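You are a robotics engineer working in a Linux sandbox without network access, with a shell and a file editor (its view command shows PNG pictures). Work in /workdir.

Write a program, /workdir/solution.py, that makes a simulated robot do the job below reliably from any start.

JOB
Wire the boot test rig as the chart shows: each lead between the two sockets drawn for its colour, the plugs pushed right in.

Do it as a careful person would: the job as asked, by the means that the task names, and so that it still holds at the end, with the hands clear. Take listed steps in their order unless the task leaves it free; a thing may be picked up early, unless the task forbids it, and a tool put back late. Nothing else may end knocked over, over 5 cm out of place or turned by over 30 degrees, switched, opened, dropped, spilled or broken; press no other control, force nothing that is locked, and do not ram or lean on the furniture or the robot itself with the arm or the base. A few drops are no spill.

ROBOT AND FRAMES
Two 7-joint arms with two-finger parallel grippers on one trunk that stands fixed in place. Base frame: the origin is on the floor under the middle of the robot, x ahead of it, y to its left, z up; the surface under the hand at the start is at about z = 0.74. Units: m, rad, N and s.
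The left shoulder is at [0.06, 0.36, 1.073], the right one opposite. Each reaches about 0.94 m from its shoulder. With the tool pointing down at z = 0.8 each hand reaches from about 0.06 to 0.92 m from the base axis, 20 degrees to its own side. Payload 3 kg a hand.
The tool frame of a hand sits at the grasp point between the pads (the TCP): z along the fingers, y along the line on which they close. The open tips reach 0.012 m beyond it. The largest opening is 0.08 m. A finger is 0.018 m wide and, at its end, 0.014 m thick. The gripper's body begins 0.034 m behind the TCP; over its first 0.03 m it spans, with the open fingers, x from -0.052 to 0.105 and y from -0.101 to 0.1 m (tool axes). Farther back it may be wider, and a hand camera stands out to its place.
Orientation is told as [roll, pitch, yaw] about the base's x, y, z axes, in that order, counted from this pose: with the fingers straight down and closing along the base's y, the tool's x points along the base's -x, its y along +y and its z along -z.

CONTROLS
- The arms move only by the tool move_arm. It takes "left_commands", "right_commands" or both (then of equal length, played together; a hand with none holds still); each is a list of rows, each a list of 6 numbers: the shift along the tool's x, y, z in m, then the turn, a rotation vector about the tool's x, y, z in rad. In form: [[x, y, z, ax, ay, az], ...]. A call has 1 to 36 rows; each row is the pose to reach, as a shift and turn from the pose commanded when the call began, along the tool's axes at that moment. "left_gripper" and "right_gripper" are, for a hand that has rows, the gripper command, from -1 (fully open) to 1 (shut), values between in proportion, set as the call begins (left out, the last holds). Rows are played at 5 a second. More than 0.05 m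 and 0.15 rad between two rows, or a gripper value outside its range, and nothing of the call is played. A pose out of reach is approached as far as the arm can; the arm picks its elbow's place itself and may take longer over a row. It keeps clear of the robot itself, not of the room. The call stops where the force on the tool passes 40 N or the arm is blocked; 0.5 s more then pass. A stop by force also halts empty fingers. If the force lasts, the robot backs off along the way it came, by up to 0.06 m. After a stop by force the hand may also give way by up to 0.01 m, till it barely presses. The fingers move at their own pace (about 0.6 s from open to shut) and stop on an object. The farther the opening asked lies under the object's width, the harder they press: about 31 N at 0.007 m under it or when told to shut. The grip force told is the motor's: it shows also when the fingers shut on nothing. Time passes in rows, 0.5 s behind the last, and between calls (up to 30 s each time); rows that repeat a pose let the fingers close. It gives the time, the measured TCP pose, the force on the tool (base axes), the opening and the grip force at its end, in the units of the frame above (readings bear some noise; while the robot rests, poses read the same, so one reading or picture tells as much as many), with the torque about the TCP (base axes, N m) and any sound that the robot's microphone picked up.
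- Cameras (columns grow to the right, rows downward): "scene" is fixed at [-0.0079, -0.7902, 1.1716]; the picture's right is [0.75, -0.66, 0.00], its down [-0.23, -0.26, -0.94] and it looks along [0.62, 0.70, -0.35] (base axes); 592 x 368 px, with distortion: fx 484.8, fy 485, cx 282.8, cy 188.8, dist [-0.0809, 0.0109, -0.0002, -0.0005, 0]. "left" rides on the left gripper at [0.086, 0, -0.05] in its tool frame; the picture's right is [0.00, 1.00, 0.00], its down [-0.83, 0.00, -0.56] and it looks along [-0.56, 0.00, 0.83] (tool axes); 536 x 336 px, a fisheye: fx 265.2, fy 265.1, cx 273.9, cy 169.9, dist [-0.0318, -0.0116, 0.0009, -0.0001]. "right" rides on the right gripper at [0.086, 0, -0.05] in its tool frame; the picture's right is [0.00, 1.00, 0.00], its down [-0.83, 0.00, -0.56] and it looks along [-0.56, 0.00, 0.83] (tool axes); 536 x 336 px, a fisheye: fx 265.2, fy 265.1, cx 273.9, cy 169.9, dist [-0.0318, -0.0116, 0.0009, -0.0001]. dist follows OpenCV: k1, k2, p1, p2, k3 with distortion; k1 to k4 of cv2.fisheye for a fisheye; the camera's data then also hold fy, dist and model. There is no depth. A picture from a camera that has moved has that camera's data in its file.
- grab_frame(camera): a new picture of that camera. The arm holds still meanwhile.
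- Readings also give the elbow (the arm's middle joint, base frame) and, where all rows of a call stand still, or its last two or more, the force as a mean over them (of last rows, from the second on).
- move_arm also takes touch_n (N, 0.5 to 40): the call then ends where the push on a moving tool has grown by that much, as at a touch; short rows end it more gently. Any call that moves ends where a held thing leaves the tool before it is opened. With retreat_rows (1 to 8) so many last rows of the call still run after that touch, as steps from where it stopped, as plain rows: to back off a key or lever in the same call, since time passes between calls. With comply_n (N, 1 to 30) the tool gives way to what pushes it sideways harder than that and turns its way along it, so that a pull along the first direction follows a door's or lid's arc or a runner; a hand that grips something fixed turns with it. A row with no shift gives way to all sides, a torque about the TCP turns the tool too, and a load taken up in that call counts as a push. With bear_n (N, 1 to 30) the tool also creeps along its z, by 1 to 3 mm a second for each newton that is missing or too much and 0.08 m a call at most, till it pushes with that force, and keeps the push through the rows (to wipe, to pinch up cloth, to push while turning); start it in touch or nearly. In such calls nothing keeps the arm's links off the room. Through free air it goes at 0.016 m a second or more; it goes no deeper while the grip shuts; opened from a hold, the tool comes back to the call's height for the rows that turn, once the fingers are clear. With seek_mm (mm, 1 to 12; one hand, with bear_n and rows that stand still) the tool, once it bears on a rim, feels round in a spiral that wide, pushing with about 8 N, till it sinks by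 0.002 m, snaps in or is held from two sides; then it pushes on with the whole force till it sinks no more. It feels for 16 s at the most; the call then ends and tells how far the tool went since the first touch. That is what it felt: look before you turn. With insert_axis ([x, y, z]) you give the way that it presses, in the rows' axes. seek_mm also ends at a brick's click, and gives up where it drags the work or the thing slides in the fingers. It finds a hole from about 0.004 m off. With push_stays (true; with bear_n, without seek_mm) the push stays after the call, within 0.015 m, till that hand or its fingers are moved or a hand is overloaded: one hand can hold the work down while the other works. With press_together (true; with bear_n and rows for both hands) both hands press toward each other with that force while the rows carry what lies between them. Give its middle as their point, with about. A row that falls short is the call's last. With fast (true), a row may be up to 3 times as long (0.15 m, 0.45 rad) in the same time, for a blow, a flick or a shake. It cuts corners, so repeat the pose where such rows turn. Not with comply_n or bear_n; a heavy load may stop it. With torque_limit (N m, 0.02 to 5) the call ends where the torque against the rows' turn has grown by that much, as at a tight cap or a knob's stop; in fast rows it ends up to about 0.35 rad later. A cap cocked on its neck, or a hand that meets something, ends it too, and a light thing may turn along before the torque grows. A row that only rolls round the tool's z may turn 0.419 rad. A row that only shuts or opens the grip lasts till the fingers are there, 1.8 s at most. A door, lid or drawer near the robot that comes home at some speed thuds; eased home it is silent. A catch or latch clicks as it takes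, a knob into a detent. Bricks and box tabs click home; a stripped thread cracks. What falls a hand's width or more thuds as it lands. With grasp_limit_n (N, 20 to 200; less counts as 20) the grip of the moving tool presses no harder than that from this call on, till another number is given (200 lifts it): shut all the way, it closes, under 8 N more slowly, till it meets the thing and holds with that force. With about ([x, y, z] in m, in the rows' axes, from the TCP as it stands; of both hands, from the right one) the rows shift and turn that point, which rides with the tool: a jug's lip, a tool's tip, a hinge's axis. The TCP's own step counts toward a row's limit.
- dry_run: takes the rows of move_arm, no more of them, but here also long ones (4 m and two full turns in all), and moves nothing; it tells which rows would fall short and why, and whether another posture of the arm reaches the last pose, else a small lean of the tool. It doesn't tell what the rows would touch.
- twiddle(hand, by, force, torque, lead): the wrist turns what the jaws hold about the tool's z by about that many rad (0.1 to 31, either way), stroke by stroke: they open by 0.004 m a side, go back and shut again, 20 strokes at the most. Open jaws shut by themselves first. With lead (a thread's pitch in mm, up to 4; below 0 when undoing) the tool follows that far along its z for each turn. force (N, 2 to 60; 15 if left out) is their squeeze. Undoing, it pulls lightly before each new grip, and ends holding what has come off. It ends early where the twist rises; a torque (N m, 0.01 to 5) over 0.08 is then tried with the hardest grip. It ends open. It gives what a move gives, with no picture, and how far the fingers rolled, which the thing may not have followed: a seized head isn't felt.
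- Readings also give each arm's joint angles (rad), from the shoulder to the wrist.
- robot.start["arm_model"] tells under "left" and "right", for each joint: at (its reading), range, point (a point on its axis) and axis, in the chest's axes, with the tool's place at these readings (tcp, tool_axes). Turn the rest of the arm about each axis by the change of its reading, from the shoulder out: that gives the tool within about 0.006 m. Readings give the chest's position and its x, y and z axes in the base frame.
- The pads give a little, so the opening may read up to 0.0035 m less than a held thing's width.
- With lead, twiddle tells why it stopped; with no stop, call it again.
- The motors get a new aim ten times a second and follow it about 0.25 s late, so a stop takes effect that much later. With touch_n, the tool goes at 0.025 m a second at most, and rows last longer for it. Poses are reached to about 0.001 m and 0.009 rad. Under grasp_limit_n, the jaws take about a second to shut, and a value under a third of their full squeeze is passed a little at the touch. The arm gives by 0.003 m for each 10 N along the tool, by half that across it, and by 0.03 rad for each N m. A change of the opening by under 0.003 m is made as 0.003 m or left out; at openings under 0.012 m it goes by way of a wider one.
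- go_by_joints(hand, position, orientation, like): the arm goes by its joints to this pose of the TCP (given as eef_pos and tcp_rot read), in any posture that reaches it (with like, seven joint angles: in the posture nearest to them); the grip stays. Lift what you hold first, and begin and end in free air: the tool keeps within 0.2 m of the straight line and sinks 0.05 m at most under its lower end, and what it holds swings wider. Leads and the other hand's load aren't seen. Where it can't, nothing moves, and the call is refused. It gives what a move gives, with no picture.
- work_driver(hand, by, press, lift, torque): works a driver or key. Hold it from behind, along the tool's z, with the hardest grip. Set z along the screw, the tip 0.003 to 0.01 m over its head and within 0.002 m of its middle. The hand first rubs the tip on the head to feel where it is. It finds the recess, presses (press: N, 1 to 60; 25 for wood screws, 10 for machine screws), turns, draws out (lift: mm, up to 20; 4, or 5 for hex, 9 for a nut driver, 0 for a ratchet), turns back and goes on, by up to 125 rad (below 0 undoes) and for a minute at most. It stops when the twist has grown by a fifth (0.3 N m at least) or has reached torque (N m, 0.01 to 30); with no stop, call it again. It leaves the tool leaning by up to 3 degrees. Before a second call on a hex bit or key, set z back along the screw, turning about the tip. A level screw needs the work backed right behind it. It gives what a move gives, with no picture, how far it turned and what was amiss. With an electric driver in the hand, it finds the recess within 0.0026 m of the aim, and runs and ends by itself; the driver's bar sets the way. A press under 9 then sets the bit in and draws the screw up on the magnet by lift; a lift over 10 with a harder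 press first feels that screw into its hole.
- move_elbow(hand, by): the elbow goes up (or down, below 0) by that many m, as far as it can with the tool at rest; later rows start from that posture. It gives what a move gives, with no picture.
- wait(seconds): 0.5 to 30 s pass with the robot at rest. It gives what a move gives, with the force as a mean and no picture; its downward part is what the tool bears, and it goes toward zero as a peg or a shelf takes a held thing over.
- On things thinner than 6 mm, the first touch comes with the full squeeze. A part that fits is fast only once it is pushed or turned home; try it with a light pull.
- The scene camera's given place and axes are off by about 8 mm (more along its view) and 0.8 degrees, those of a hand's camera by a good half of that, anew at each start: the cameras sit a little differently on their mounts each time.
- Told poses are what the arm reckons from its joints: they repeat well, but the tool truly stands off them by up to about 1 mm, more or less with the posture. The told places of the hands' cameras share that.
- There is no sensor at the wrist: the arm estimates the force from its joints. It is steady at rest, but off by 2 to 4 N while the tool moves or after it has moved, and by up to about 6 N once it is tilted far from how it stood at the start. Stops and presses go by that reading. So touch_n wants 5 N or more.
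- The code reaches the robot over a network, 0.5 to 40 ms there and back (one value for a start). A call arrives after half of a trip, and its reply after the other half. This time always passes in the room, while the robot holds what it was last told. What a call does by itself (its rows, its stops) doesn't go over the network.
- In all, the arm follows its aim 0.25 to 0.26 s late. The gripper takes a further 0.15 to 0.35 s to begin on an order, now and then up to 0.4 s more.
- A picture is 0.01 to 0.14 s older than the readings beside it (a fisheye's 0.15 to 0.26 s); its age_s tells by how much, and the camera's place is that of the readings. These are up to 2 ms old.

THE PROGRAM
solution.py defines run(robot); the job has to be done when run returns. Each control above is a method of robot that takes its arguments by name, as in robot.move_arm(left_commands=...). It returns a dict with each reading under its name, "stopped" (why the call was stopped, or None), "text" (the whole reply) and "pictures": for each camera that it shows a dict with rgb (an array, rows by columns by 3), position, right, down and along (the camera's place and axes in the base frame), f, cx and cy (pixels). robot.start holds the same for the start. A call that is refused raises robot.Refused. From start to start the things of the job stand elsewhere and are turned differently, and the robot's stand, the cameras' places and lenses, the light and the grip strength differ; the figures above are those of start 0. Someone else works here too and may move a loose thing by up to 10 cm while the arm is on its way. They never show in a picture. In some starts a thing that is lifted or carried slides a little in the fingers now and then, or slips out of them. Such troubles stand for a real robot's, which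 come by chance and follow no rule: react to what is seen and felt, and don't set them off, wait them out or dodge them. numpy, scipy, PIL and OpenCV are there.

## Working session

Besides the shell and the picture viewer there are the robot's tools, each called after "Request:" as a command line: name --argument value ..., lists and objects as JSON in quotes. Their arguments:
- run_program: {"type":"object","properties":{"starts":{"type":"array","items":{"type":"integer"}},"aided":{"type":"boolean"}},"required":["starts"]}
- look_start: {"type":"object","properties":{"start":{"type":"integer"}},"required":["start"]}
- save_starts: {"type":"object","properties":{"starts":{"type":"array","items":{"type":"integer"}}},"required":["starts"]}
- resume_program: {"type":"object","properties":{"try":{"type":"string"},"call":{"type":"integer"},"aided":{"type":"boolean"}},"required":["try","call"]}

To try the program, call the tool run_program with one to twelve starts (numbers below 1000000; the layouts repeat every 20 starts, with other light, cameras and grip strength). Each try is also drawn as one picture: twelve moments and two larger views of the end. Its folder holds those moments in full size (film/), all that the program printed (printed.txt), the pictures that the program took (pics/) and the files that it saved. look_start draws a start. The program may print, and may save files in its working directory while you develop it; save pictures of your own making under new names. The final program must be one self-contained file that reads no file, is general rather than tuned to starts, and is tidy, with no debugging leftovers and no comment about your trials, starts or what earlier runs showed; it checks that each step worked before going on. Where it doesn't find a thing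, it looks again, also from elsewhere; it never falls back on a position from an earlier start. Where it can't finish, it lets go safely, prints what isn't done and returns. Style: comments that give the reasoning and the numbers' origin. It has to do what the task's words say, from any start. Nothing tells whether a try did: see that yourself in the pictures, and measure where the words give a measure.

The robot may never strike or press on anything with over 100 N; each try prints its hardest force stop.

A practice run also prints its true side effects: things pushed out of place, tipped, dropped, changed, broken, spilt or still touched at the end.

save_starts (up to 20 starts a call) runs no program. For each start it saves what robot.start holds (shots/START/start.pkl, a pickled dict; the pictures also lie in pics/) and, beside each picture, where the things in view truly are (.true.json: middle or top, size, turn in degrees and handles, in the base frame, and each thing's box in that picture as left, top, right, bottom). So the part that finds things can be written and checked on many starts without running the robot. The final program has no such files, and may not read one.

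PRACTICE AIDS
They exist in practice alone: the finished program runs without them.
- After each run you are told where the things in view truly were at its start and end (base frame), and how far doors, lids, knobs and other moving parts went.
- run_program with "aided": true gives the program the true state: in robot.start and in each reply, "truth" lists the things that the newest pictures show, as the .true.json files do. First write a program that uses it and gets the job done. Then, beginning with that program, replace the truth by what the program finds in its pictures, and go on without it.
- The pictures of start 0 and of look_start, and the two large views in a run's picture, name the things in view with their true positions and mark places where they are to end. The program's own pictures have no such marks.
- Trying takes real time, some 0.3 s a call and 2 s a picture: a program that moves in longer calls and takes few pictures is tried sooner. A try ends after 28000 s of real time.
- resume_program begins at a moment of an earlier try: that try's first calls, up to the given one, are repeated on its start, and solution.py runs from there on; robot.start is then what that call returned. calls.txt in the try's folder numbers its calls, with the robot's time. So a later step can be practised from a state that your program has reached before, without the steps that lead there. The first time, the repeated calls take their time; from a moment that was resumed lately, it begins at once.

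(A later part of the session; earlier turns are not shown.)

```bash
cd /workdir && cat src/f_job.py
```

```text
# ----------------------------------------------------------------------------
# The job.
# ----------------------------------------------------------------------------

FLUSH = 0.002  # a plug that stands out less is home: twice the error of the measurement
DETENT = 0.0055  # a plug resists over its last 3.5 mm; the grip may be 2 mm off
PUSH_LIMIT = 35.0  # N: plugs take up to 25, friction adds to that, and the arm stops at 40
GLIDE_LIMIT = 12.0  # N before the detent, where only a wedged pin resists
SIDE_GIVE = 0.00015  # m by which the arm gives to 1 N across the tool
# Ahead, left and up; wider than the 1 mm within which the arm sticks.
WIGGLE = 0.0015 * np.array([(0, 0, 1), (0, 0, 1), (0, 0, -1), (0, 0, -1), (0, 1, 0), (0, 1, 0), (0, -1, 0), (0, -1, 0), (0, 0, 0)])
SLIDE = 0.04  # an instrument slides back by about this much at most, to the rail behind it
SURE = 0.8  # plugs in plain view score 0.9 to 1.2, doubled cables up to 0.75
NEARER_HAND = {"black": "left", "red": "right", "yellow": "left", "white": "right"}
SUNK = 0.0018  # a light tap takes a pin 2.5 mm or more into its socket; on the rim, taps agree to 0.5 mm
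# Taps, in mm to the left and up. A socket takes a pin that is 1.2 mm off, and the height is the less sure.
TAPS = ((4.5, 0), (0, 0), (0, -2), (0, 2), (-1.8, -1), (1.8, -1), (-1.8, 1), (1.8, 1), (0, -4), (0, 4),
        (-1.8, -3), (1.8, -3), (-1.8, 3), (1.8, 3), (-3.6, 0), (3.6, -2), (-3.6, -2), (0, -6), (0, 6))

# A loose plug with the two maps that show it, and the sockets that it may go to.
Sighting = namedtuple("Sighting", "overview bench plug sockets")


class Job:
    def __init__(self, robot):
        self.rig = Rig()
        self.hands = {side: Hand(robot, side, self.rig) for side in ("left", "right")}
        self.hand = self.hands["right"]
        self.pushed = set()  # the sockets whose plug has snapped in or stood a full push
        self.home = set()  # the sockets whose plug was seen to sit flush
        self.tried = []  # the poses at which the fingers have come down for the present plug

    def use(self, hand):
        """One hand works at a time; the other waits aside."""
        if hand is not self.hand:
            self.hand.park()
            self.hand = hand

    # --- Looking -------------------------------------------------------------

    def find_instruments(self, names):
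        """Searches from over the bench's middle, then from other sides; returns the pictures."""
        views, missing = [], list(names)
        for x, y in ((0.38, -0.03), (0.45, 0.10), (0.30, -0.18), (0.50, -0.10), (0.30, 0.15)):
            views.append(self.hand.look_from(np.array([x, y, 1.05]), 0.0, np.radians(12)))
            missing = [name for name in missing if not self.rig.search(views[-1], name)]
            if not missing:
                return views
        raise Setback(f"not found: {', '.join(missing)}")

    def calibrate(self, hand):
        """Pictures from above and from three sides tell the camera's turn from its shift."""
        self.use(hand)
        for _ in range(3):
            views = self.find_instruments(CASES)
            middle, yaw = self.rig.point("ammeter", -0.08 * hand.sign, SOCKET_HEIGHT), self.rig.front()[1]
            views.append(hand.look_from(middle - 0.15 * heading(yaw) + 0.26 * UP, yaw, np.radians(-20)))
            for turn in (0.8, 0.0, -0.8):
                way = yaw + turn * hand.sign
                views.append(hand.look_from(middle - 0.15 * heading(way) + 0.16 * UP, way, np.radians(8)))
            if self.rig.calibrate(views, hand.mount) < 0.5:
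                self.rig.learn_faces(views)
                return
            hand.mount[:] = 0
        raise Setback(f"the {hand.side} camera can't be calibrated")

    def overview(self, left=0.0):
        """Maps the bench from its front edge to the panels, and follows the instruments."""
        middle, yaw = self.rig.front()
        view = self.hand.look_from(middle + turned(yaw) @ [-0.23, left, 0.35], yaw, np.radians(-10))
        for name in CASES:
            self.rig.follow(view, name)
        return BenchMap(view, self.rig, middle + turned(yaw) @ [-0.16, left, 0.0], 0.24, 0.42)

    def close_view(self, point):
        """Maps the bench from straight over a point, where a thing's height does not shift it."""
        yaw = self.rig.front()[1]
        view = self.hand.look_from(point + turned(yaw) @ [-0.02, 0.0, 0.23], yaw, np.radians(-22))
        return BenchMap(view, self.rig, point, 0.18, 0.22)

    def sight_plugs(self, colour, count):
        """Looks closely at up to so many loose plugs in turn, first at the one farther from the panels."""
        overview = self.overview()
        plugs = overview.plugs(colour)
        middle, yaw = self.rig.front()
        for out, left in ((0.07, 0.0), (0.07, 0.17), (0.07, -0.17), (0.22, 0.3), (0.22, -0.3), (0.25, 0.0)):
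            if plugs and plugs[0].score > SURE:
                break
            plugs = distinct(plugs + self.close_view(middle + turned(yaw) @ [-out, left, 0.0]).plugs(colour))
        for rough in sorted(plugs[:count], key=lambda plug: (plug.score < SURE, plug.middle @ heading(yaw))):
            bench = self.close_view(rough.middle)
            near = [plug for plug in bench.plugs(colour) if np.linalg.norm(plug.middle - rough.middle) < 0.025]
            if near:
                yield Sighting(overview, bench, near[0], self.sockets_for(near[0], [p for p in plugs[:count] if p is not rough]))

    def sockets_for(self, plug, others):
        """The lead's empty sockets, the better one for this plug first."""
        sockets = self.unwired(plug.colour)
        # The lead keeps its U: seen along the pins, the left plug goes to the left socket.
        if others and (others[0].middle - plug.middle) @ turned(plug.yaw)[:, 1] > 0:
            return sockets[::-1]
        return sockets

    def gap(self, socket, colour, side):
        """How far the plug stands out of this socket, or None. Seen from aside, one that lies under it doesn't count."""
        mouth, yaw = self.rig.mouth(socket)
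        view = self.hand.look_from(mouth + turned(yaw) @ [-0.12, 0.05 * side, 0.17], yaw, np.radians(-5))
        self.follow(view, socket)
        return plug_gap(view, self.rig, socket, colour)

    def follow(self, view, socket):
        if not self.rig.follow(view, socket[0]):
            raise Setback(f"the {socket[0]} is not in sight")

    # --- Taking a plug -------------------------------------------------------

    def reachable(self, plans):
        """The first plan whose first two poses a hand reaches, or None. That hand is then the one in use."""
        for hand in sorted(self.hands.values(), key=lambda hand: hand is not self.hand) if plans else ():
            self.use(hand)
            for plan in plans:
                if hand.reaches(*plan[:2]):
                    return plan
        return None

    def choose(self, plans):
        """The same among the plans that don't repeat a try: that would fail in the same way."""
        plan = self.reachable(list(islice((plan for plan in plans if not self.was_tried(plan[0])), 6)))
        if plan:
            self.tried.append(plan[0])
        return plan

    def was_tried(self, pose):
        return any(np.linalg.norm(pose[:2] - old[:2]) < 0.012 and abs(wrapped(pose[3] - old[3])) < 0.3
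                   and pose[4] == old[4] for old in self.tried)

    def lower(self, pose, opening):
        """Brings the fingers down to a pose; slowly from the height at which the hand could meet something."""
        hand = self.hand
        pose = hand.wound(pose)
        hand.go(*hand.way_over(pose), rest=1, **hand.fingers(opening))
        hand.go(pose, step=CREEP, touch_n=TOUCH)

    def touch_down(self, pose, opening):
        """Feels for the bench, since the arm's height is up to 2.5 mm off; a plug then sits at a known height."""
        hand = self.hand
        self.lower(raised(pose, 0.004), opening)
        hand.move(hand.wound(raised(pose, -0.006)), step=0.0012, touch_n=LIGHT_TOUCH)
        hand.ease(-UP)

    def let_go(self, opening):
        """Opens the fingers just enough, for their neighbours' sake, and draws them up."""
        hand = self.hand
        hand.set_opening(opening)
        hand.move(raised(hand.pose(), 0.04), step=0.01)
        hand.move(hand.over(hand.pose()))

    def lay_down(self, pose, opening):
        """Lets go 4 mm over the bench, the thickness of a cable that may lie there."""
        hand = self.hand
        pose = hand.wound(raised(pose, 0.004))
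        hand.move(*hand.way_over(pose), step=0.02)
        hand.move(pose, step=CREEP, touch_n=LIGHT_TOUCH)
        self.let_go(opening)

    def rake(self, sighting):
        """Draws a plug away from the panels if the hand has no room over it; says whether it did."""
        _, bench, plug, _ = sighting
        plan = grip_clearance(self.rig, plug) < HAND_GAP and self.choose(rakes(bench, plug))
        if not plan:
            return False
        hand, (start, end) = self.hand, plan
        self.touch_down(start, 0.0)
        stroke = raised(hand.pose(), 0.001)
        hand.move(stroke, stroke + end - start, step=CREEP, touch_n=TOUCH)
        # Away from the plug before rising, so as not to roll it.
        hand.move(advanced(raised(hand.pose(), 0.004), 0.004), step=0.01)
        hand.move(hand.over(hand.pose()), step=0.02)
        return True

    def tow(self, sighting, farthest, room):
        """Lifts a plug out by its body or cable and lays it before its socket; says whether it did."""
        overview, bench, plug, sockets = sighting
        plan = self.choose(tows(overview, bench, plug, sockets[0], farthest, room))
        if not plan:
            return False
        hand, (pinch, release, opening) = self.hand, plan
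        self.touch_down(pinch, opening)
        if hand.set_opening(0.0) < 0.001:
            raise Setback(f"the {plug.colour} lead was missed")
        # Guarded, in case a wired lead is caught too: then all is laid back.
        snagged = hand.move(*hand.way_over(release), step=CREEP, touch_n=TOUCH)
        self.lay_down(pinch if snagged else release, opening)
        return True

    # --- Plugging in ---------------------------------------------------------

    def socket_pose(self, socket, colour, back=0.0):
        """The pose at which a gripped plug's body is so far before its socket."""
        mouth, yaw = self.rig.mouth(socket)
        return advanced(on_bench(mouth - UP * SHAPES[colour].height / 2, yaw, LEAN), -GRIP_BACK - back)

    def check_hold(self, colour):
        """The pads give up to 3.5 mm; a cable caught beside the plug adds 4."""
        excess = self.hand.reading("gripper_width") - SHAPES[colour].width
        if not -0.0035 < excess < 0.001:
            raise Setback(f"the {colour} plug is not held properly")

    def press(self, socket, reach):
        """Pushes the plug on till it snaps in; returns how far the TCP, home at reach from the panel, is short.

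        The arm sags sideways under a push, and that wedges a pin: so each step
        gives way to the side load, and a plug that stalls is wiggled.
        """
        hand, stalls = self.hand, 0

        def short():
            mouth, yaw = self.rig.mouth(socket)
            return (mouth - hand.pose()[:3]) @ heading(yaw) - reach

        for _ in range(50):
            # Beyond home, either the instrument has slid, or the fingers are sliding toward its panel.
            if hand.snapped or short() < -0.001 and (not self.rig.follow(hand.view(), socket[0]) or short() < 0.0):
                break
            before, yaw = short(), self.rig.mouth(socket)[1]
            push, left, up = hand.push(turned(yaw))
            ahead = min(0.003, ((PUSH_LIMIT if before < DETENT else GLIDE_LIMIT) - push) * GIVE)
            # An instrument turns as it slides; the hand turns with it about the socket.
            turn = wrapped(yaw - hand.pose()[3])
            turn = np.clip(turn, -0.04, 0.04) if abs(turn) > 0.02 else 0.0
            shift = np.array([ahead, -SIDE_GIVE * left - turn * reach, -SIDE_GIVE * up])
            stalled = ahead < 0.001
            if hand.shove((shift + WIGGLE if stalled else np.outer([0.5, 1.0], shift)) @ turned(yaw).T, turn):
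                break
            stalls += stalled and short() > before - 0.0005
            if stalls == 5:
                break
        hand.ease(heading(hand.pose()[3]))
        return short()

    def feel_in(self, home, shape):
        """Taps round the aim till the pin goes in deeper than on the rim, which the first tap finds."""
        hand = self.hand
        waiting, depths = list(TAPS), {}
        while waiting:
            tap = waiting.pop(0)
            aim = home + np.r_[turned(home[3]) @ [0.0, *tap] / 1000, 0, 0]
            clear = advanced(aim, min(depths.values()) - 0.003 if depths else -shape.pin - 0.007)
            if depths:
                hand.go(advanced(hand.pose(), (clear - hand.pose())[:3] @ heading(home[3])), clear, step=0.004, rest=1)
            else:
                hand.go(clear, step=CREEP, rest=1, touch_n=TOUCH)
            hand.move(advanced(aim, 0.003), step=0.001, touch_n=LIGHT_TOUCH)
            depths[tap] = (hand.pose() - home)[:3] @ heading(home[3])
            deepest = max(depths, key=depths.get)
            if hand.snapped or depths[tap] > min(depths.values()) + SUNK:
                return True
            if depths[deepest] > min(depths.values()) + SUNK:
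                del depths[deepest]
                waiting.insert(0, deepest)
        return False

    def insert(self, socket, colour):
        """Carries the held plug to its socket and pushes it in."""
        hand, shape = self.hand, SHAPES[colour]
        hand.go(*hand.way_over(self.socket_pose(socket, colour, 0.08)), step=0.025, rest=2)
        self.check_hold(colour)
        self.follow(hand.view(), socket)
        # A second look from near by, where the arm's error is that of the push.
        hand.go(hand.wound(raised(self.socket_pose(socket, colour, 0.045), 0.03)), step=0.015, rest=2)
        self.follow(hand.view(), socket)
        home = hand.wound(self.socket_pose(socket, colour))
        hand.go(advanced(home, -shape.pin - 0.015), step=CREEP, touch_n=TOUCH)
        self.check_hold(colour)
        hand.snapped = False
        if not self.feel_in(home, shape) or self.press(socket, GRIP_BACK) > DETENT and not hand.snapped:
            hand.move(advanced(hand.pose(), -0.04), step=CREEP)
            raise Setback(f"the {colour} plug did not go into its socket")
        self.rig.filled.add(socket)
        if hand.snapped:
            self.pushed.add(socket)
        self.let_go(opening_for(shape.width) + 0.003)

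    def push_home(self, socket, colour, gap):
        """Shuts the fingers round the sleeve, where they bear on the body's shoulder and can't slide."""
        mouth, yaw = self.rig.mouth(socket)
        shape = SHAPES[colour]
        edge = tool_axes(yaw, LEAN) @ [-FINGER_WIDTH / 2, 0.0, FINGER_TIP]  # the tips' front edge
        pose = np.r_[mouth - edge - heading(yaw) * (gap + shape.length + 0.002), yaw, LEAN]
        if not self.reachable([(pose, advanced(pose, gap + 0.01))]):
            raise Setback(f"no hand reaches the {colour} plug")
        self.lower(pose, 0.024)
        self.hand.set_opening(0.0)
        self.hand.snapped = False
        self.press(socket, edge @ heading(yaw) + shape.length)
        self.pushed.add(socket)
        self.let_go(0.024)

    def check_socket(self, socket, colour):
        """A plug is home if it looks flush, and has snapped in or stood a full push on its shoulder."""
        self.home.discard(socket)
        for pushes_left in (2, 1, 0):
            gap = self.gap(socket, colour, self.hand.sign)
            if gap is None or gap > FLUSH and socket in self.pushed:
                # A cable may cross the line of sight.
                gaps = [g for g in (gap, self.gap(socket, colour, -self.hand.sign)) if g is not None]
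                gap = min(gaps, default=None)
            if gap is None:
                self.rig.filled.discard(socket)
                self.pushed.discard(socket)
                raise Setback(f"the {colour} plug is not in its socket")
            self.rig.filled.add(socket)
            if gap < FLUSH and socket in self.pushed:
                self.home.add(socket)
                return
            if pushes_left:
                self.push_home(socket, colour, max(gap, 0.0035))
        raise Setback(f"the {colour} plug stands out by {1000 * gap:.0f} mm")

    def plug_in(self, sighting, room):
        """Takes a plug from where it lies to a socket; says whether it could be gripped there."""
        overview, bench, plug, sockets = sighting
        colour, opening = plug.colour, opening_for(SHAPES[plug.colour].width)
        plan = (grip_clearance(self.rig, plug) > HAND_GAP and grip_room(bench, plug) >= room and self.choose(
            (grip_pose(plug), self.socket_pose(socket, colour, -SLIDE), socket) for socket in sockets))
        if not plan:
            return False
        hand, (grip, _, socket) = self.hand, plan
        self.touch_down(grip, opening)
        hand.set_opening(0.0)
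        self.check_hold(colour)
        try:
            hand.go(hand.over(hand.pose()), step=0.015)
            self.insert(socket, colour)
        except Setback:
            self.lay_down(grip_pose(resting_place(overview, colour, socket)), opening)
            raise
        self.tried.clear()
        self.check_socket(socket, colour)
        return True

    def advance(self, colour):
        """One step toward wiring this lead; says whether there was any to take."""
        for socket in self.rig.filled.intersection(self.unwired(colour)):
            self.check_socket(socket, colour)
            return True
        # The surest means first. The last two put up with a finger that comes down on another cable.
        means = (partial(self.plug_in, room=0.001), partial(self.tow, farthest=0.07, room=0.001), self.rake,
                 partial(self.tow, farthest=0.25, room=0.001),
                 partial(self.plug_in, room=0.0), partial(self.tow, farthest=0.25, room=0.0))
        sightings = []
        for sighting in self.sight_plugs(colour, len(self.unwired(colour))):
            if means[0](sighting):
                return True
            sightings.append(sighting)
        if not sightings:
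            raise Setback(f"no loose {colour} plug is in sight")
        return any(step(sighting) for step in means[1:] for sighting in sightings)

    def recover(self):
        """Lets go of anything and rises, so that the next step starts afresh."""
        if self.hand.pose()[2] < self.rig.table_z + TRAVEL_HEIGHT - 0.005:
            self.let_go(0.025)

    def attempt(self, step, *arguments):
        """What the step returns; True after a setback, since another try may help."""
        try:
            return step(*arguments)
        except (Setback, self.hand.robot.Refused) as setback:
            print(f"Trying again: {setback}")
            self.recover()
            return True

    def unwired(self, colour):
        return [socket for socket in CHART[colour] if socket not in self.home]

    def wire_lead(self, colour):
        self.tried.clear()
        for step in range(8):
            if not self.unwired(colour):
                return
            if step == 0:
                self.use(self.hands[NEARER_HAND[colour]])
            if not self.attempt(self.advance, colour):
                return

    def wire(self):
        for hand in self.hands.values():
            self.calibrate(hand)
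        # A lead that resists is left for the next round: by then the others lie differently.
        for _ in range(3):
            for colour in CHART:
                self.wire_lead(colour)
            # Work on one lead may have loosened another.
            for colour, sockets in CHART.items():
                for socket in self.rig.filled.intersection(sockets):
                    self.attempt(self.check_socket, socket, colour)
            if not any(map(self.unwired, CHART)):
                return


def run(robot):
    job = Job(robot)
    try:
        job.wire()
    except (Setback, robot.Refused) as setback:
        print(f"Giving up: {setback}")
        job.recover()
    job.hand.park()
    missing = [f"{colour} into {name} {label}" for colour in CHART for name, label in job.unwired(colour)]
    print("Not done: " + ", ".join(missing) if missing else "All eight plugs are home.")
```

```bash
cd /workdir && cat src/e_plan.py; cat dev/hook.py; cat dev/mk.sh
```

```text
# ----------------------------------------------------------------------------
# Where the fingers can go.
# ----------------------------------------------------------------------------

HAND_GAP = 0.006  # hand to instrument: three times the error of their poses
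CABLE_WIDTH = 0.004


def opening_for(width):
    return width + 2 * SIDE_GAP


def on_bench(place, yaw, lean):
    """The pose with the finger tips on a place on the bench."""
    return np.r_[place + UP * tip_drop(lean), yaw, lean]


def grip_pose(plug):
    return advanced(on_bench(plug.middle, plug.yaw, LEAN), SHAPES[plug.colour].length / 2 - GRIP_BACK)


def grip_clearance(rig, plug):
    return rig.hand_clearance(grip_pose(plug), opening_for(SHAPES[plug.colour].width))


def pinch_ground(width):
    """Points (ahead, left) that two open fingers stand on or sweep."""
    half = opening_for(width) / 2 + FINGER_THICKNESS
    return lattice((-0.01, 0.01), (-half, half), step=0.002)


def grip_ground(shape):
    """The same for a plug's grip, with its front half: a cable over that would be carried along."""
    front = lattice((0.0, shape.length / 2 + shape.pin / 2), (-shape.width / 2 - 0.005, shape.width / 2 + 0.005), step=0.002)
    return np.vstack([pinch_ground(shape.width) - [0.001, 0.0], front])


def grip_room(bench, plug):
    """How near anything else comes to the grip; under 1 mm it is in the way."""
    ground = placed(grip_ground(SHAPES[plug.colour]), (*plug.middle[:2], plug.yaw))
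    return bench.read(bench.free_room(plug, 10), ground).min()


def pinches(bench, plug, farthest, room):
    """(pose, opening, distance from the plug) wherever its body or cable can be pinched, the nearest first."""
    for k in (0, *range(7, min(len(plug.cable) - 2, 1 + int(farthest / TRACE_STEP)))):
        along = plug.cable[k - 2] - plug.cable[k + 2] if k else heading(plug.yaw)
        place, yaw = plug.cable[k], np.arctan2(along[1], along[0])
        width = CABLE_WIDTH if k else SHAPES[plug.colour].width
        ground = placed(pinch_ground(width), (*place[:2], yaw))
        if bench.read(bench.free_room(plug, k + 10), ground).min() < room or bench.read(bench.open_top, ground).mean() < 0.9:
            continue
        for turn, lean in ((0.0, 0.0), (np.pi, 0.0), (0.0, LEAN), (np.pi, LEAN)):
            pose = advanced(on_bench(place, yaw + turn, lean), -FINGER_TIP * np.sin(lean))
            if bench.rig.hand_clearance(pose, opening_for(width)) > HAND_GAP:
                yield pose, opening_for(width), k * TRACE_STEP


def tows(overview, bench, plug, socket, farthest, room):
    """(pinch, release, opening) of ways to lay a plug down before its socket."""
    for pose, opening, behind in islice(pinches(bench, plug, farthest, room), 12):
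        behind = min(behind, 0.12)  # the pinch stays over the bench; a longer piece of cable bends anyway
        rest = resting_place(overview, plug.colour, socket, behind)
        reverse = np.pi if np.cos(pose[3] - plug.yaw) < 0 else 0.0
        goal = np.r_[rest.middle[:2] - behind * heading(rest.yaw)[:2], pose[2], rest.yaw + reverse, pose[4]]
        if bench.rig.hand_clearance(goal, opening) > HAND_GAP:
            yield pose, goal, opening


def rakes(bench, plug):
    """(start, end) of strokes with shut fingers that draw a plug away from the panels."""
    rig = bench.rig
    yaw = rig.nearest_heading(plug.middle)
    room = bench.free_room(plug, 0)
    sole = lattice((-0.009, 0.009), (-FINGER_THICKNESS, FINGER_THICKNESS), step=0.002)
    body = plug.middle + lattice((-1, 1), step=0.2) * heading(plug.yaw) * SHAPES[plug.colour].length / 2
    # Behind the body's middle, the stroke also turns the pin toward the panels.
    for k in (3, 4, 5, 2, 6, 8, 10, 12, 0):
        for beyond in (0.020, 0.025, 0.030) if k < len(plug.cable) else ():
            place = plug.cable[k] + beyond * heading(yaw)
            ground = placed(sole, (*place[:2], yaw))
            to_body = np.linalg.norm(ground[0][:, None] - body[:, :2], axis=2).min() - SHAPES[plug.colour].width / 2
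            if min(bench.read(room, ground).min(), to_body) < 0.003:
                continue
            for lean in (0.0, LEAN):
                start = advanced(on_bench(place, yaw, lean), -FINGER_TIP * np.sin(lean))
                # Half the hand's width and 2 cm: from there a plug can be gripped at any heading.
                short = 0.121 - rig.clearance(plug.cable[k][None])
                end = advanced(start, -np.clip(short, 0.015, 0.07) - (beyond - 0.013))
                if all(rig.hand_clearance(pose, 0.0) > HAND_GAP for pose in np.linspace(start, end, 4)):
                    yield start, end


def resting_place(bench, colour, socket, behind=0.0):
    """The freest place before a socket to lay a plug down, with so much bench behind it."""
    mouth, yaw = bench.rig.mouth(socket)
    spots = np.array([(out, left, turn) for turn in np.linspace(-0.6, 0.6, 5)
                      for out, left in lattice((0.10, 0.22 - behind), (-0.15, 0.15), step=0.01)])
    poses = np.c_[placed(spots[:, :2] * [-1, 1], (*mouth[:2], yaw))[0], yaw + spots[:, 2]]
    room = bench.read(bench.free_room() * bench.bench, placed(grip_ground(SHAPES[colour])[::3], poses)).min(1)
    # Room beyond 2 cm is of no use; 10 cm of way count as much as 8 mm of it.
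    worth = np.minimum(room, 0.02) - 0.08 * np.hypot(spots[:, 0] - 0.13, spots[:, 1]) - 0.004 * abs(spots[:, 2])
    for x, y, way in poses[np.argsort(-worth)]:
        plug = Plug(colour, np.array([x, y, bench.rig.table_z]), way, 0.0, None)
        if grip_clearance(bench.rig, plug) > 3 * HAND_GAP:
            return plug
    raise Setback("there is no place to lay the plug down")

# ================= dev hooks =================
import pickle as _pk, traceback as _tb, time as _tm, builtins as _bi
_LOG=open('log.txt','w')
def log(*a): _bi.print(*a,file=_LOG,flush=True)
def print(*a): log('PRINT',*a); _bi.print(*a) if not str(a[0]).startswith('Trying') else None
_NM={'bench supply':'supply','ammeter':'ammeter','boot dock':'dock'}
class _P:
    def __init__(s,r): s.r=r; s.start=r.start; s.Refused=r.Refused; s.n=0; s.k=0; s.truth=[]; s.t=0; s.tag=''
    def __getattr__(s,name):
        def f(**k):
            s.k+=1
            if s.t>_CAP: raise RuntimeError('dev time cap')
            try: o=getattr(s.r,name)(**k)
            except s.r.Refused as e: log('REFUSED',name,e); raise
            if name=='grab_frame':
                c=k['camera']; s.truth=o.get('truth',[]); j=_J[0]
                fn=f's{s.n:03d}_{c}_{s.tag}'; s.n+=1
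                _pk.dump(dict(pic=o['pictures'][c],truth=s.truth,cam=c,mount=j.hands[c].mount.copy(),rig={k:({n:tuple(f) for n,f in v.items()} if k=='faces' else v) for k,v in j.rig.__dict__.items()},last={k:v for k,v in j.hands[c].reply.items() if k!='pictures'}),open(fn+'.pkl','wb')); log(f'  #{s.k} PIC',fn)
                if s.tag=='insert':
                    p=j.hand.pose()
                    for t in s.truth:
                        if 'plug' in t['name'] and np.linalg.norm(t['centre']-p[:3])<0.03: log('  inhand',np.round((t['centre']-p[:3])@turned(p[3])*1000-([6.5,0,-10.7] if 'white' in t['name'] else [9.5,0,-8.7]),1),t['tilt'])
            elif name=='dry_run':
                if 'every' not in o['text']: log('  dry',o['text'][:130])
            else:
                h=k.get('hand') or('left' if 'left_commands' in k else 'right'); s.t=o['time']
                ex={a:(round(float(b),2) if isinstance(b,float) else b) for a,b in k.items() if 'commands' not in a and a not in('insert_axis','like','position','orientation')}
                log(f"  #{s.k} {s.t:.1f} {h[0]} n{len(k.get(h+'_commands',[]))} {ex or ''} p{o[h+'_eef_pos']} r{np.round(o[h+'_tcp_rot'],2).tolist()} F{o[h+'_wrist_force']} w{o[h+'_gripper_width']} {'HEARD '+str(o['heard']) if o.get('heard') else ''} {('STOP '+o['stopped'].split('; the comm')[0].replace('the force on the tool changed by as much as was asked','touch').replace('stopped in row ','').replace(' hand)',')')) if o['stopped'] else ''}")
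            return o
        return f
_CAP=1000; _J=[None]; _R=[None]
def _fmt(x):
    if isinstance(x,Plug): return f'<{x.colour} {np.round(x.middle[:2],3).tolist()} {np.degrees(x.yaw):.0f} s{x.score:.2f} n{0 if x.cable is None else len(x.cable)}{_err(x)}>'
    if isinstance(x,Hand): return x.side
    if isinstance(x,(BenchMap,View,Rig)): return ''
    if isinstance(x,np.ndarray): return str(np.round(x,3).tolist())
    if isinstance(x,(list,tuple)): return '('+' '.join(map(_fmt,x))+')'
    if isinstance(x,(float,np.floating)): return f'{x:.4f}'
    return str(x)
def _err(p):
    T=[t for t in _R[0].truth if t['name'].startswith(p.colour) and 'plug' in t['name']]
    if not T or p.cable is None: return ''
    t=min(T,key=lambda t:np.linalg.norm(t['centre']-p.middle)); d=(t['centre']-p.middle)@turned(p.yaw)*1000-[0 if p.colour=='white' else 3.5,0,0]
    return f" err {d[0]:.1f} {d[1]:.1f} z{d[2]:.1f} {(np.degrees(p.yaw)-t['yaw'])%180-90:.0f}d t{t['tilt']}"
def _tpose(n):
    for t in _R[0].truth:
        if _NM.get(t['name'])==n: a=np.radians(t['yaw']+90); return np.r_[(np.array(t['centre'])-0.08*heading(a))[:2],a]
def _wrap(o,name,pre=True,post=False,tag=False,extra=None):
    f=getattr(o,name) if not isinstance(o,dict) else o[name]
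    def g(*a,**k):
        if pre: log(name.upper(),*[_fmt(x) for x in a[1:]])
        if tag: _R[0].tag=name
        r=f(*a,**k)
        if post: log(' ',name,*([] if pre else [_fmt(x) for x in a[1:]]),'->',_fmt(r),extra(a,r) if extra else '')
        return r
    if isinstance(o,dict): o[name]=g
    else: setattr(o,name,g)
def _fe(a,r):
    rig,n=a[0],a[2]; t=_tpose(n)
    if t is None or n not in rig.poses: return f'{_LK[0]:.2f} dz {(rig.levels.get(n,0.74)-0.74)*1000:.1f}'
    d=np.r_[(t-rig.poses[n])[:2],0]@turned(t[2])*1000
    return f'{_LK[0]:.2f} dz {(rig.levels.get(n,0.74)-0.74)*1000:.1f} err {d[0]:.1f} {d[1]:.1f} {np.degrees(t[2]-rig.poses[n][2]):.1f}d'
def _ge(a,r):
    j,so,c,_=a; t=_tpose(so[0]); T=[t for t in _R[0].truth if t['name'].startswith(c) and 'plug' in t['name']]
    if t is None or not T: return ''
    m=panel_points(t,0.74,CASES[so[0]].marks[so[1]].right,0.034); p=min(T,key=lambda t:np.linalg.norm(t['centre']-m))
    return 'true '+str(np.round((m-p['centre'])@turned(t[2])*1000-[14.5 if c=='white' else 11.5,0,0],1).tolist())
for _n in('calibrate','overview','close_view','insert'): _wrap(Job,_n,tag=True)
for _n in('advance','push_home','lay_down','touch_down'): _wrap(Job,_n)
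_wrap(Job,'press',post=True,tag=True)
def _tac(name):
    f=getattr(Job,name)
    def g(j,s,**k):
        _TAG[0]=f"{name.upper()} {_fmt(s.plug)} {_fmt(s.sockets)} {' '.join(map(str,k.values()))}"
        r=f(j,s,**k)
        if not r: log('  no',name,_fmt(s.plug),*k.values(),'clear %.3f room %.3f'%(grip_clearance(j.rig,s.plug),grip_room(s.bench,s.plug)))
        return r
    setattr(Job,name,g)
_TAG=['']
for _n in('plug_in','rake','tow'): _tac(_n)
_ch=Job.choose
def _nch(j,plans):
    r=_ch(j,plans)
    if r: log(_TAG[0],j.hand.side,_fmt(r[2]) if len(r)>2 else '')
    return r
Job.choose=_nch
_wrap(Job,'gap',pre=False,post=True,tag=True,extra=_ge)
for _n in('follow','search'): _wrap(Rig,_n,pre=False,post=True,extra=_fe)
_wrap(Rig,'calibrate',pre=False,post=True)
_LK=[0]; _ff=Rig._fit_face
def _nf(*a): r=_ff(*a); _LK[0]=r[0]; return r
Rig._fit_face=_nf
_fi=Job.feel_in
def _nfi(j,home,shape):
    log('FEEL_IN',_fmt(home)); h=j.hand; r=_fi(j,home,shape); log('  felt',r,np.round((h.pose()-home)[:3]@turned(home[3])*1000+[shape.pin*1000,0,0],1)); return r
Job.feel_in=_nfi
_oi=Job.__init__
def _ni(s,r): _oi(s,r); _J[0]=s
Job.__init__=_ni
_run=run
def run(robot):
    _R[0]=_P(robot); t0=_tm.process_time()
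    try: _run(_R[0])
    except Exception: log(_tb.format_exc()); _bi.print(_tb.format_exc()[-60:])
    log('END sim',_R[0].t,'calls',_R[0].k,'cpu',round(_tm.process_time()-t0))
#!/bin/bash
# mk.sh [final]
cd /workdir; python - "$@" <<'P'
import glob,sys
s='\n'.join(open(f).read().rstrip('\n')+'\n' for f in sorted(glob.glob('src/*.py')))
if 'final' not in sys.argv: s+=open('dev/hook.py').read()
open('solution.py','w').write(s); compile(s,'s','exec')
P
wc -l solution.py
```

```bash
cd /workdir && cat src/c_map.py
```

```text
# ----------------------------------------------------------------------------
# The leads on the bench.
# ----------------------------------------------------------------------------

# middle: of the body, on the bench; yaw: where the pin points; cable: points along it, from the body on.
Plug = namedtuple("Plug", "colour middle yaw score cable")
TRACE_STEP = 0.005


def outline_weights(shape):
    """Points (ahead, left) round a plug's middle, weighted for its colour (+) or against it (-)."""
    front, side = shape.length / 2, shape.width / 2
    # The USB shell may shine as white as its body; a pin is too thin to matter.
    beyond = shape.pin + 0.001 if shape is USB else 0.0008
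    patches = (((-front + 0.0008, front - 0.0008), (0.001, side - 0.0008), 0.75),
               ((-front - SLEEVE, -front - 0.001), (0.0008, 0.0016), 0.15),
               ((-front - SLEEVE - 0.008, -front - SLEEVE), (0.0005, 0.0005), 0.10),
               ((-front, front), (side + 0.001, side + 0.003), -0.35),
               ((-front - 0.007, -front - 0.0008), (0.0046, side + 0.001), -0.30),
               ((front + beyond, front + beyond + 0.006), (0.001, side), -0.35))
    points, weights = [], []
    for ahead, left, weight in patches:
        half = lattice(ahead, left, step=0.002)
        points += [half, half * [1, -1]]
        weights += [weight / (2 * len(half))] * (2 * len(half))
    return np.vstack(points), np.array(weights, np.float32)


def placed(points, poses):
    """Points (ahead, left) set down at each pose (x, y, yaw): poses by points by 2."""
    poses = np.atleast_2d(poses)[:, None]
    c, s = np.cos(poses[..., 2]), np.sin(poses[..., 2])
    return np.stack([poses[..., 0] + c * points[:, 0] - s * points[:, 1],
                     poses[..., 1] + s * points[:, 0] + c * points[:, 1]], -1)


def without_specks(mask):
    """A mask rid of grain and dirt."""
    _, labels, stats, _ = cv2.connectedComponentsWithStats(mask.astype(np.uint8))
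    return ((labels > 0) & (stats[labels, cv2.CC_STAT_AREA] > 20)).astype(np.uint8)


def distinct(plugs):
    """The likely ones of these plugs that don't overlap a better one, the surest first."""
    kept = []
    for plug in sorted(plugs, key=lambda plug: -plug.score):
        offsets = [abs((plug.middle - other.middle) @ turned(other.yaw)) for other in kept]
        if plug.score > 0.62 and all(ahead > 0.026 or left > 0.010 for ahead, left, _ in offsets):
            kept.append(plug)
    return kept


class BenchMap:
    """A picture laid flat on the bench, 1 mm a cell, and how surely each cell shows each lead."""

    CELL = 0.001

    def __init__(self, view, rig, middle, half_x, half_y):
        self.rig, self.camera = rig, view.place()
        self.corner = middle[:2] - [half_x, half_y]
        xs, ys = (np.arange(0, 2 * half, self.CELL) + start for half, start in zip((half_x, half_y), self.corner))
        self.level = rig.table_z + 0.005  # the plugs' axes are 4 and 6 mm high
        grid = np.stack(np.meshgrid(xs, ys, [self.level], indexing="ij"), -1)[:, :, 0]
        self.seen = view.sees(grid) & ~self._hidden(grid.shape[:2])
        rgb = cv2.GaussianBlur(view.colours(grid), (0, 0), 0.6) + 1.0

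        # The strip before the panels is surely bench: its grey takes out the colour cast.
        front, yaw = rig.front()
        out = (front - grid) @ heading(yaw)
        strip = self.seen & (out > 0.02) & (out < 0.25)
        if strip.sum() < 1000:
            raise Setback("too little of the bench is in view")
        rgb /= np.median(rgb[strip], axis=0)
        red, green, blue = np.moveaxis(rgb, 2, 0)
        light = rgb.mean(2)
        tint = (rgb.max(2) - rgb.min(2)) / (light + 0.15)
        grey = self.seen & (tint < 0.2) & (light > 0.55)
        self.bench = self._bench(grey) & self.seen

        # Shadows and vignetting: compare each cell with the bare bench round it.
        bare = grey & self.bench
        for blur in (25, 10):
            weight = bare.astype(np.float32)
            around = ((cv2.GaussianBlur(light * weight, (0, 0), blur) + 1e-3)
                      / (cv2.GaussianBlur(weight, (0, 0), blur) + 1e-3))
            bare = grey & self.bench & (abs(light / around - 1) < 0.17)
        contrast = light / around

        # The limits lie midway between each lead and its nearest rival: the wooden
        # rim (18 mm wide) for red and yellow, shadows for black, the bench for white.
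        self.open_top = self.seen & (out > -0.005) & (cv2.dilate(self.bench.astype(np.uint8), disc(15)) > 0)
        redness, yellowness = (red - green) / (red + green), (green - blue) / (green + blue)
        yellowness += 0.1 * (cv2.erode(self.bench.astype(np.uint8), disc(3)) > 0)  # no wood there
        self.paint = {
            "red": ramp(redness, 0.24, 0.42) * self.seen,
            "yellow": ramp(yellowness, 0.29, 0.50) * ramp(redness, 0.34, 0.24) * ramp(red / around, 0.6, 0.9) * self.seen,
            "black": ramp(contrast, 0.68, 0.47) * ramp(tint, 0.35, 0.22) * self.seen,
            "white": ramp(contrast, 1.10, 1.26) * ramp(tint, 0.40, 0.25) * self.seen,
        }
        # A thin cable blurs into the bench, but on the bench any tint gives it away.
        self.tinted = (cv2.erode(self.bench.astype(np.uint8), disc(3)) > 0) & (tint > 0.33)
        self.dark = (rgb @ [0.3, 0.59, 0.11] / around < 0.72).astype(np.uint8)  # red has 0.5, yellow 1.0
        self.gleam = np.minimum(contrast, rgb.min(2) / around + 0.1).astype(np.float32) * self.seen

    def _cells(self, points):
        return ((points[..., :2] - self.corner) / self.CELL)[..., ::-1]

    def _flat(self, points):
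        """Where points over the bench show on the map."""
        drop = np.maximum(self.camera[2] - points[..., 2:], 0.01)
        return self.camera + (points - self.camera) * (self.camera[2] - self.level) / drop

    def _hidden(self, shape):
        """Where the instruments and their plugs cover the bench, with 3 mm to spare."""
        mask = np.zeros(shape, np.uint8)
        for name, right0, right1, out0, out1, height in self.rig.blocks():
            low = SOCKET_HEIGHT - 0.007 if out1 > 0 else 0.0
            corners = self.rig.point(name, *np.meshgrid([right0, right1], [low, height], [out0, out1])).reshape(-1, 3)
            cv2.fillConvexPoly(mask, cv2.convexHull(np.rint(self._cells(self._flat(corners))).astype(np.int32)), 1)
        return cv2.dilate(mask, disc(3)) > 0

    @staticmethod
    def _bench(grey):
        """The convex hull of the largest grey area, once the cables across it are bridged."""
        solid = cv2.morphologyEx(grey.astype(np.uint8), cv2.MORPH_OPEN, disc(4))
        solid = cv2.morphologyEx(solid, cv2.MORPH_CLOSE, disc(7))
        outlines, _ = cv2.findContours(solid, cv2.RETR_EXTERNAL, cv2.CHAIN_APPROX_SIMPLE)
        if not outlines:
            raise Setback("the bench is not in view")
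        return cv2.fillConvexPoly(np.zeros_like(solid), cv2.convexHull(max(outlines, key=cv2.contourArea)), 1) > 0

    def read(self, layer, points):
        """A layer's values at a two-dimensional array of points; 0 off the map."""
        cells = self._cells(points).astype(np.float32)
        layer = layer.astype(np.float32, copy=False)
        return np.vstack([cv2.remap(layer, cells[k:k + 30000], None, cv2.INTER_LINEAR)  # remap's size limit
                          for k in range(0, len(cells), 30000)])

    def plugs(self, colour):
        """The loose plugs of a colour, the surest first."""
        # Bridges what hides a plug's colour: the sheen on its back, or a cable across it.
        crossing = cv2.dilate(sum(paint for other, paint in self.paint.items() if other != colour), disc(1))
        narrow, wide = (cv2.morphologyEx(self.paint[colour], cv2.MORPH_CLOSE, disc(size)) for size in (2, 5))
        paint = np.maximum(narrow if colour == "black" else self.paint[colour], np.minimum(wide, crossing))
        points, weights = outline_weights(SHAPES[colour])

        def scores(poses):
            return self.read(paint, placed(points, poses)) @ weights

        # Only a plug's body, not a 4 mm cable, fills a 7 mm square.
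        thick = ((cv2.blur(paint, (7, 7)) > 0.75) & self.open_top).astype(np.uint8)
        count, labels = cv2.connectedComponents(cv2.dilate(thick, disc(3)))
        yaws = np.radians(np.arange(0, 360, 10))
        found = []
        for label in range(1, count):
            spots = np.argwhere(labels[::3, ::3] == label) * 3 * self.CELL + self.corner
            if not 12 < len(spots) < 1500:
                continue
            poses = np.c_[np.repeat(spots, len(yaws), axis=0), np.tile(yaws, len(spots))]
            rough = scores(poses)
            for _ in range(2):  # a lead's two plugs may lie side by side
                if rough.max() < 0.35:
                    break
                first = poses[rough.argmax()]
                both_ways = [self._settle(colour, scores, first + [0, 0, turn]) for turn in (0, np.pi)]
                found.append(max(both_ways, key=lambda plug: plug.score))
                rough[np.linalg.norm(poses[:, :2] - first[:2], axis=1) < 0.010] = 0
        return distinct(found)

    def _settle(self, colour, scores, pose):
        """Refines a pose; a cable that leaves the rear end tells the plug's direction."""
        scale = np.array([0.002, 0.002, 0.1])
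        fit = minimize(lambda x: -scores(pose + x * scale)[0], np.zeros(3), method="Nelder-Mead",
                       options={"initial_simplex": np.vstack([np.zeros(3), np.eye(3)]), "xatol": 0.03})
        x, y, yaw = pose + fit.x * scale
        middle = np.array([x, y, self.rig.table_z])
        stiff = np.arange(0, SHAPES[colour].length / 2 + SLEEVE, TRACE_STEP)
        cable = self._trace(colour, [middle - back * heading(yaw) for back in stiff], yaw + np.pi, 0.25)
        bonus = 0.15 * np.clip((len(cable) - 7) / 4, 0, 1)  # a pin ends after 7 points at most
        if SHAPES[colour] is BANANA:
            bonus += self._pin(middle, yaw)
        return Plug(colour, middle, wrapped(yaw), bonus - fit.fun, cable)

    def _pin(self, middle, yaw):
        """From -0.1 to 0.1, by how brightly a line of metal stands out before a banana plug's body."""
        ahead, left = np.meshgrid(BANANA.length / 2 + np.arange(0.003, 0.013, 0.001), np.arange(-4, 5) * 0.001)
        lines = self.read(self.gleam, placed(np.c_[ahead.ravel(), left.ravel()], (*middle[:2], yaw))).reshape(ahead.shape)
        excess = lines[2:7].max(0) - np.maximum(lines[0], lines[-1])
        return 0.2 * ramp(np.median(excess), 0.03, 0.2) - 0.1

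    def _trace(self, colour, path, way, length):
        """Goes on from the end of a path along the cable, also under a crossing one."""
        probe = np.c_[np.arange(0.003, 0.016, 0.001), np.zeros(13)]
        bends = np.radians(np.arange(-30, 31, 3))
        sure = len(path)
        while len(path) < min(length / TRACE_STEP, sure + 4):
            poses = np.c_[np.tile(path[-1][:2], (len(bends), 1)), way + bends]
            support = self.read(self.paint[colour], placed(probe, poses)).mean(1) - 0.15 * abs(bends)
            way += bends[support.argmax()]
            path.append(path[-1] + TRACE_STEP * heading(way))
            if self.read(self.paint[colour], path[-1][None, None])[0, 0] > 0.3:
                sure = len(path)
        return np.array(path[:sure])

    def _strands(self, colour):
        """The cells of a lead on the bench."""
        return without_specks((self.paint[colour] > 0.4) & self.open_top)

    def _points(self, mask):
        cells = np.argwhere(mask)
        return np.c_[cells * self.CELL + self.corner, np.full(len(cells), self.rig.table_z)]

    def contacts(self, one, other):
        """The points at which two leads touch or cross."""
        return self._points(self._strands(one) & cv2.dilate(self._strands(other), disc(8)))

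    def lies_on(self, light, dark):
        """Whether the light lead cuts the dark one in two anywhere. Colours run together at a crossing; brightness doesn't."""
        count, labels = cv2.connectedComponents(without_specks(self.dark & cv2.dilate(self._strands(dark), disc(12))))
        pieces_near = sum(cv2.dilate((labels == label).astype(np.uint8), disc(5)) for label in range(1, count))
        return np.count_nonzero(cv2.dilate(self._strands(light), disc(5)) & (pieces_near > 1))

    def cable_ends(self, colour):
        """The longest run of a cable on the bench, from either end, in the guise of plugs."""
        runs, ways = [], np.radians(np.arange(0, 180, 10))
        for point in self._points(self._strands(colour) & (self.paint[colour] > 0.7))[::60]:
            poses = np.c_[np.tile(point[:2], (len(ways), 1)), ways]
            way = ways[self.read(self.paint[colour], placed(lattice((-0.01, 0.01), (0, 0), step=0.001), poses)).sum(1).argmax()]
            ahead, back = (self._trace(colour, [point], way + turn, 0.6) for turn in (0, np.pi))
            run = np.vstack([ahead[::-1], back[1:]])
            runs.append(run[self.read(self.open_top, run[None])[0] > 0.5])
        run = max(runs, key=len, default=[])
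        return [Plug(colour, cable[0], np.arctan2(*(cable[0] - cable[3])[1::-1]), 0.0, cable)
                for cable in (run, run[::-1]) if len(run) > 12]

    def _cover(self, plug, points):
        """The cells of a plug and of so many points of its cable, with 3 mm for blur and shadows."""
        shape = SHAPES[plug.colour]
        mask = np.zeros(self.seen.shape, np.uint8)
        front, side = shape.length / 2 + 0.003, shape.width / 2 + 0.003
        body = placed(np.array([(-front, -side), (-front, side), (front, side), (front, -side)]),
                      (*plug.middle[:2], plug.yaw))
        cv2.fillConvexPoly(mask, np.rint(self._cells(body[0])).astype(np.int32), 1)
        tip = plug.middle + heading(plug.yaw) * (shape.length / 2 + shape.pin)
        for line, width in ((plug.cable[:points], 0.012), ([plug.middle, tip], 2 * side if shape is USB else 0.01)):
            cv2.polylines(mask, [np.rint(self._cells(np.array(line))).astype(np.int32)], False, 1, int(width / self.CELL))
        return mask > 0

    def free_room(self, plug=None, points=0):
        """Each cell's distance from anything but so many points of this plug and its cable."""
        taken = (self.tinted | (sum(self.paint.values()) > 0.6)) & self.open_top
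        if points:
            taken &= ~self._cover(plug, points)
            beside = self.open_top & ~self._cover(plug, 1)  # a plug's sheen and shadow pass for white and black
            for colour in self.paint.keys() - {plug.colour}:
                taken |= (self.paint[colour] > 0.7) & (beside | (colour in ("red", "yellow")))
        return cv2.distanceTransform(1 - without_specks(taken), cv2.DIST_L2, 5) * self.CELL


def plug_gap(view, rig, socket, colour):
    """How far a plug stands out of its socket, by its body's rear shoulder; None if none is there."""
    shape, (name, label) = SHAPES[colour], socket
    cell = 0.0005
    outs = np.arange(0.008, shape.length + shape.pin + 0.012, cell)
    sides = np.arange(-0.015, 0.0151, cell)
    out, side = np.meshgrid(outs, sides, indexing="ij")
    rgb = view.colours(rig.point(name, CASES[name].marks[label].right + side, SOCKET_HEIGHT, out))
    bench = np.median(view.colours(rig.point(name, side * 5, 0.0, out + 0.03)), axis=(0, 1))
    red, green, blue = np.moveaxis((rgb + 1.0) / bench, 2, 0)
    paint = {"red": 2 * (red - green) / (red + green), "yellow": 2 * (green - blue) / (green + blue),
             "black": -np.log(np.maximum(red, blue)), "white": np.log(np.minimum(red, blue))}[colour]

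    def strip(inner, outer, sign):
        return paint[:, (sign * sides >= inner) & (sign * sides <= outer)].mean(1)

    # Beside the sleeve, the body's colour ends in a step; the rest of the body stands out from its flanks.
    window = int(0.004 / cell)
    step = np.r_[-np.ones(window), 0, np.ones(window)] / window
    steps = sum(np.convolve(strip(0.0038, shape.width / 2 - 0.0005, sign), step, "valid") for sign in (-1, 1)) / 2
    flanks = np.minimum(*[strip(shape.width / 2 + 0.003, 0.015, sign) for sign in (-1, 1)])
    core = paint[:, abs(sides) < shape.width / 2 - 0.001].mean(1)
    first = int((shape.length - 0.005 - outs[window]) / cell)
    k = first + steps[first:].argmax()
    if steps[k] < 0.1 or np.median((core - flanks)[k + window - int(0.012 / cell):k + window]) < 0.18:
        return None
    return outs[k + window] - shape.length
```

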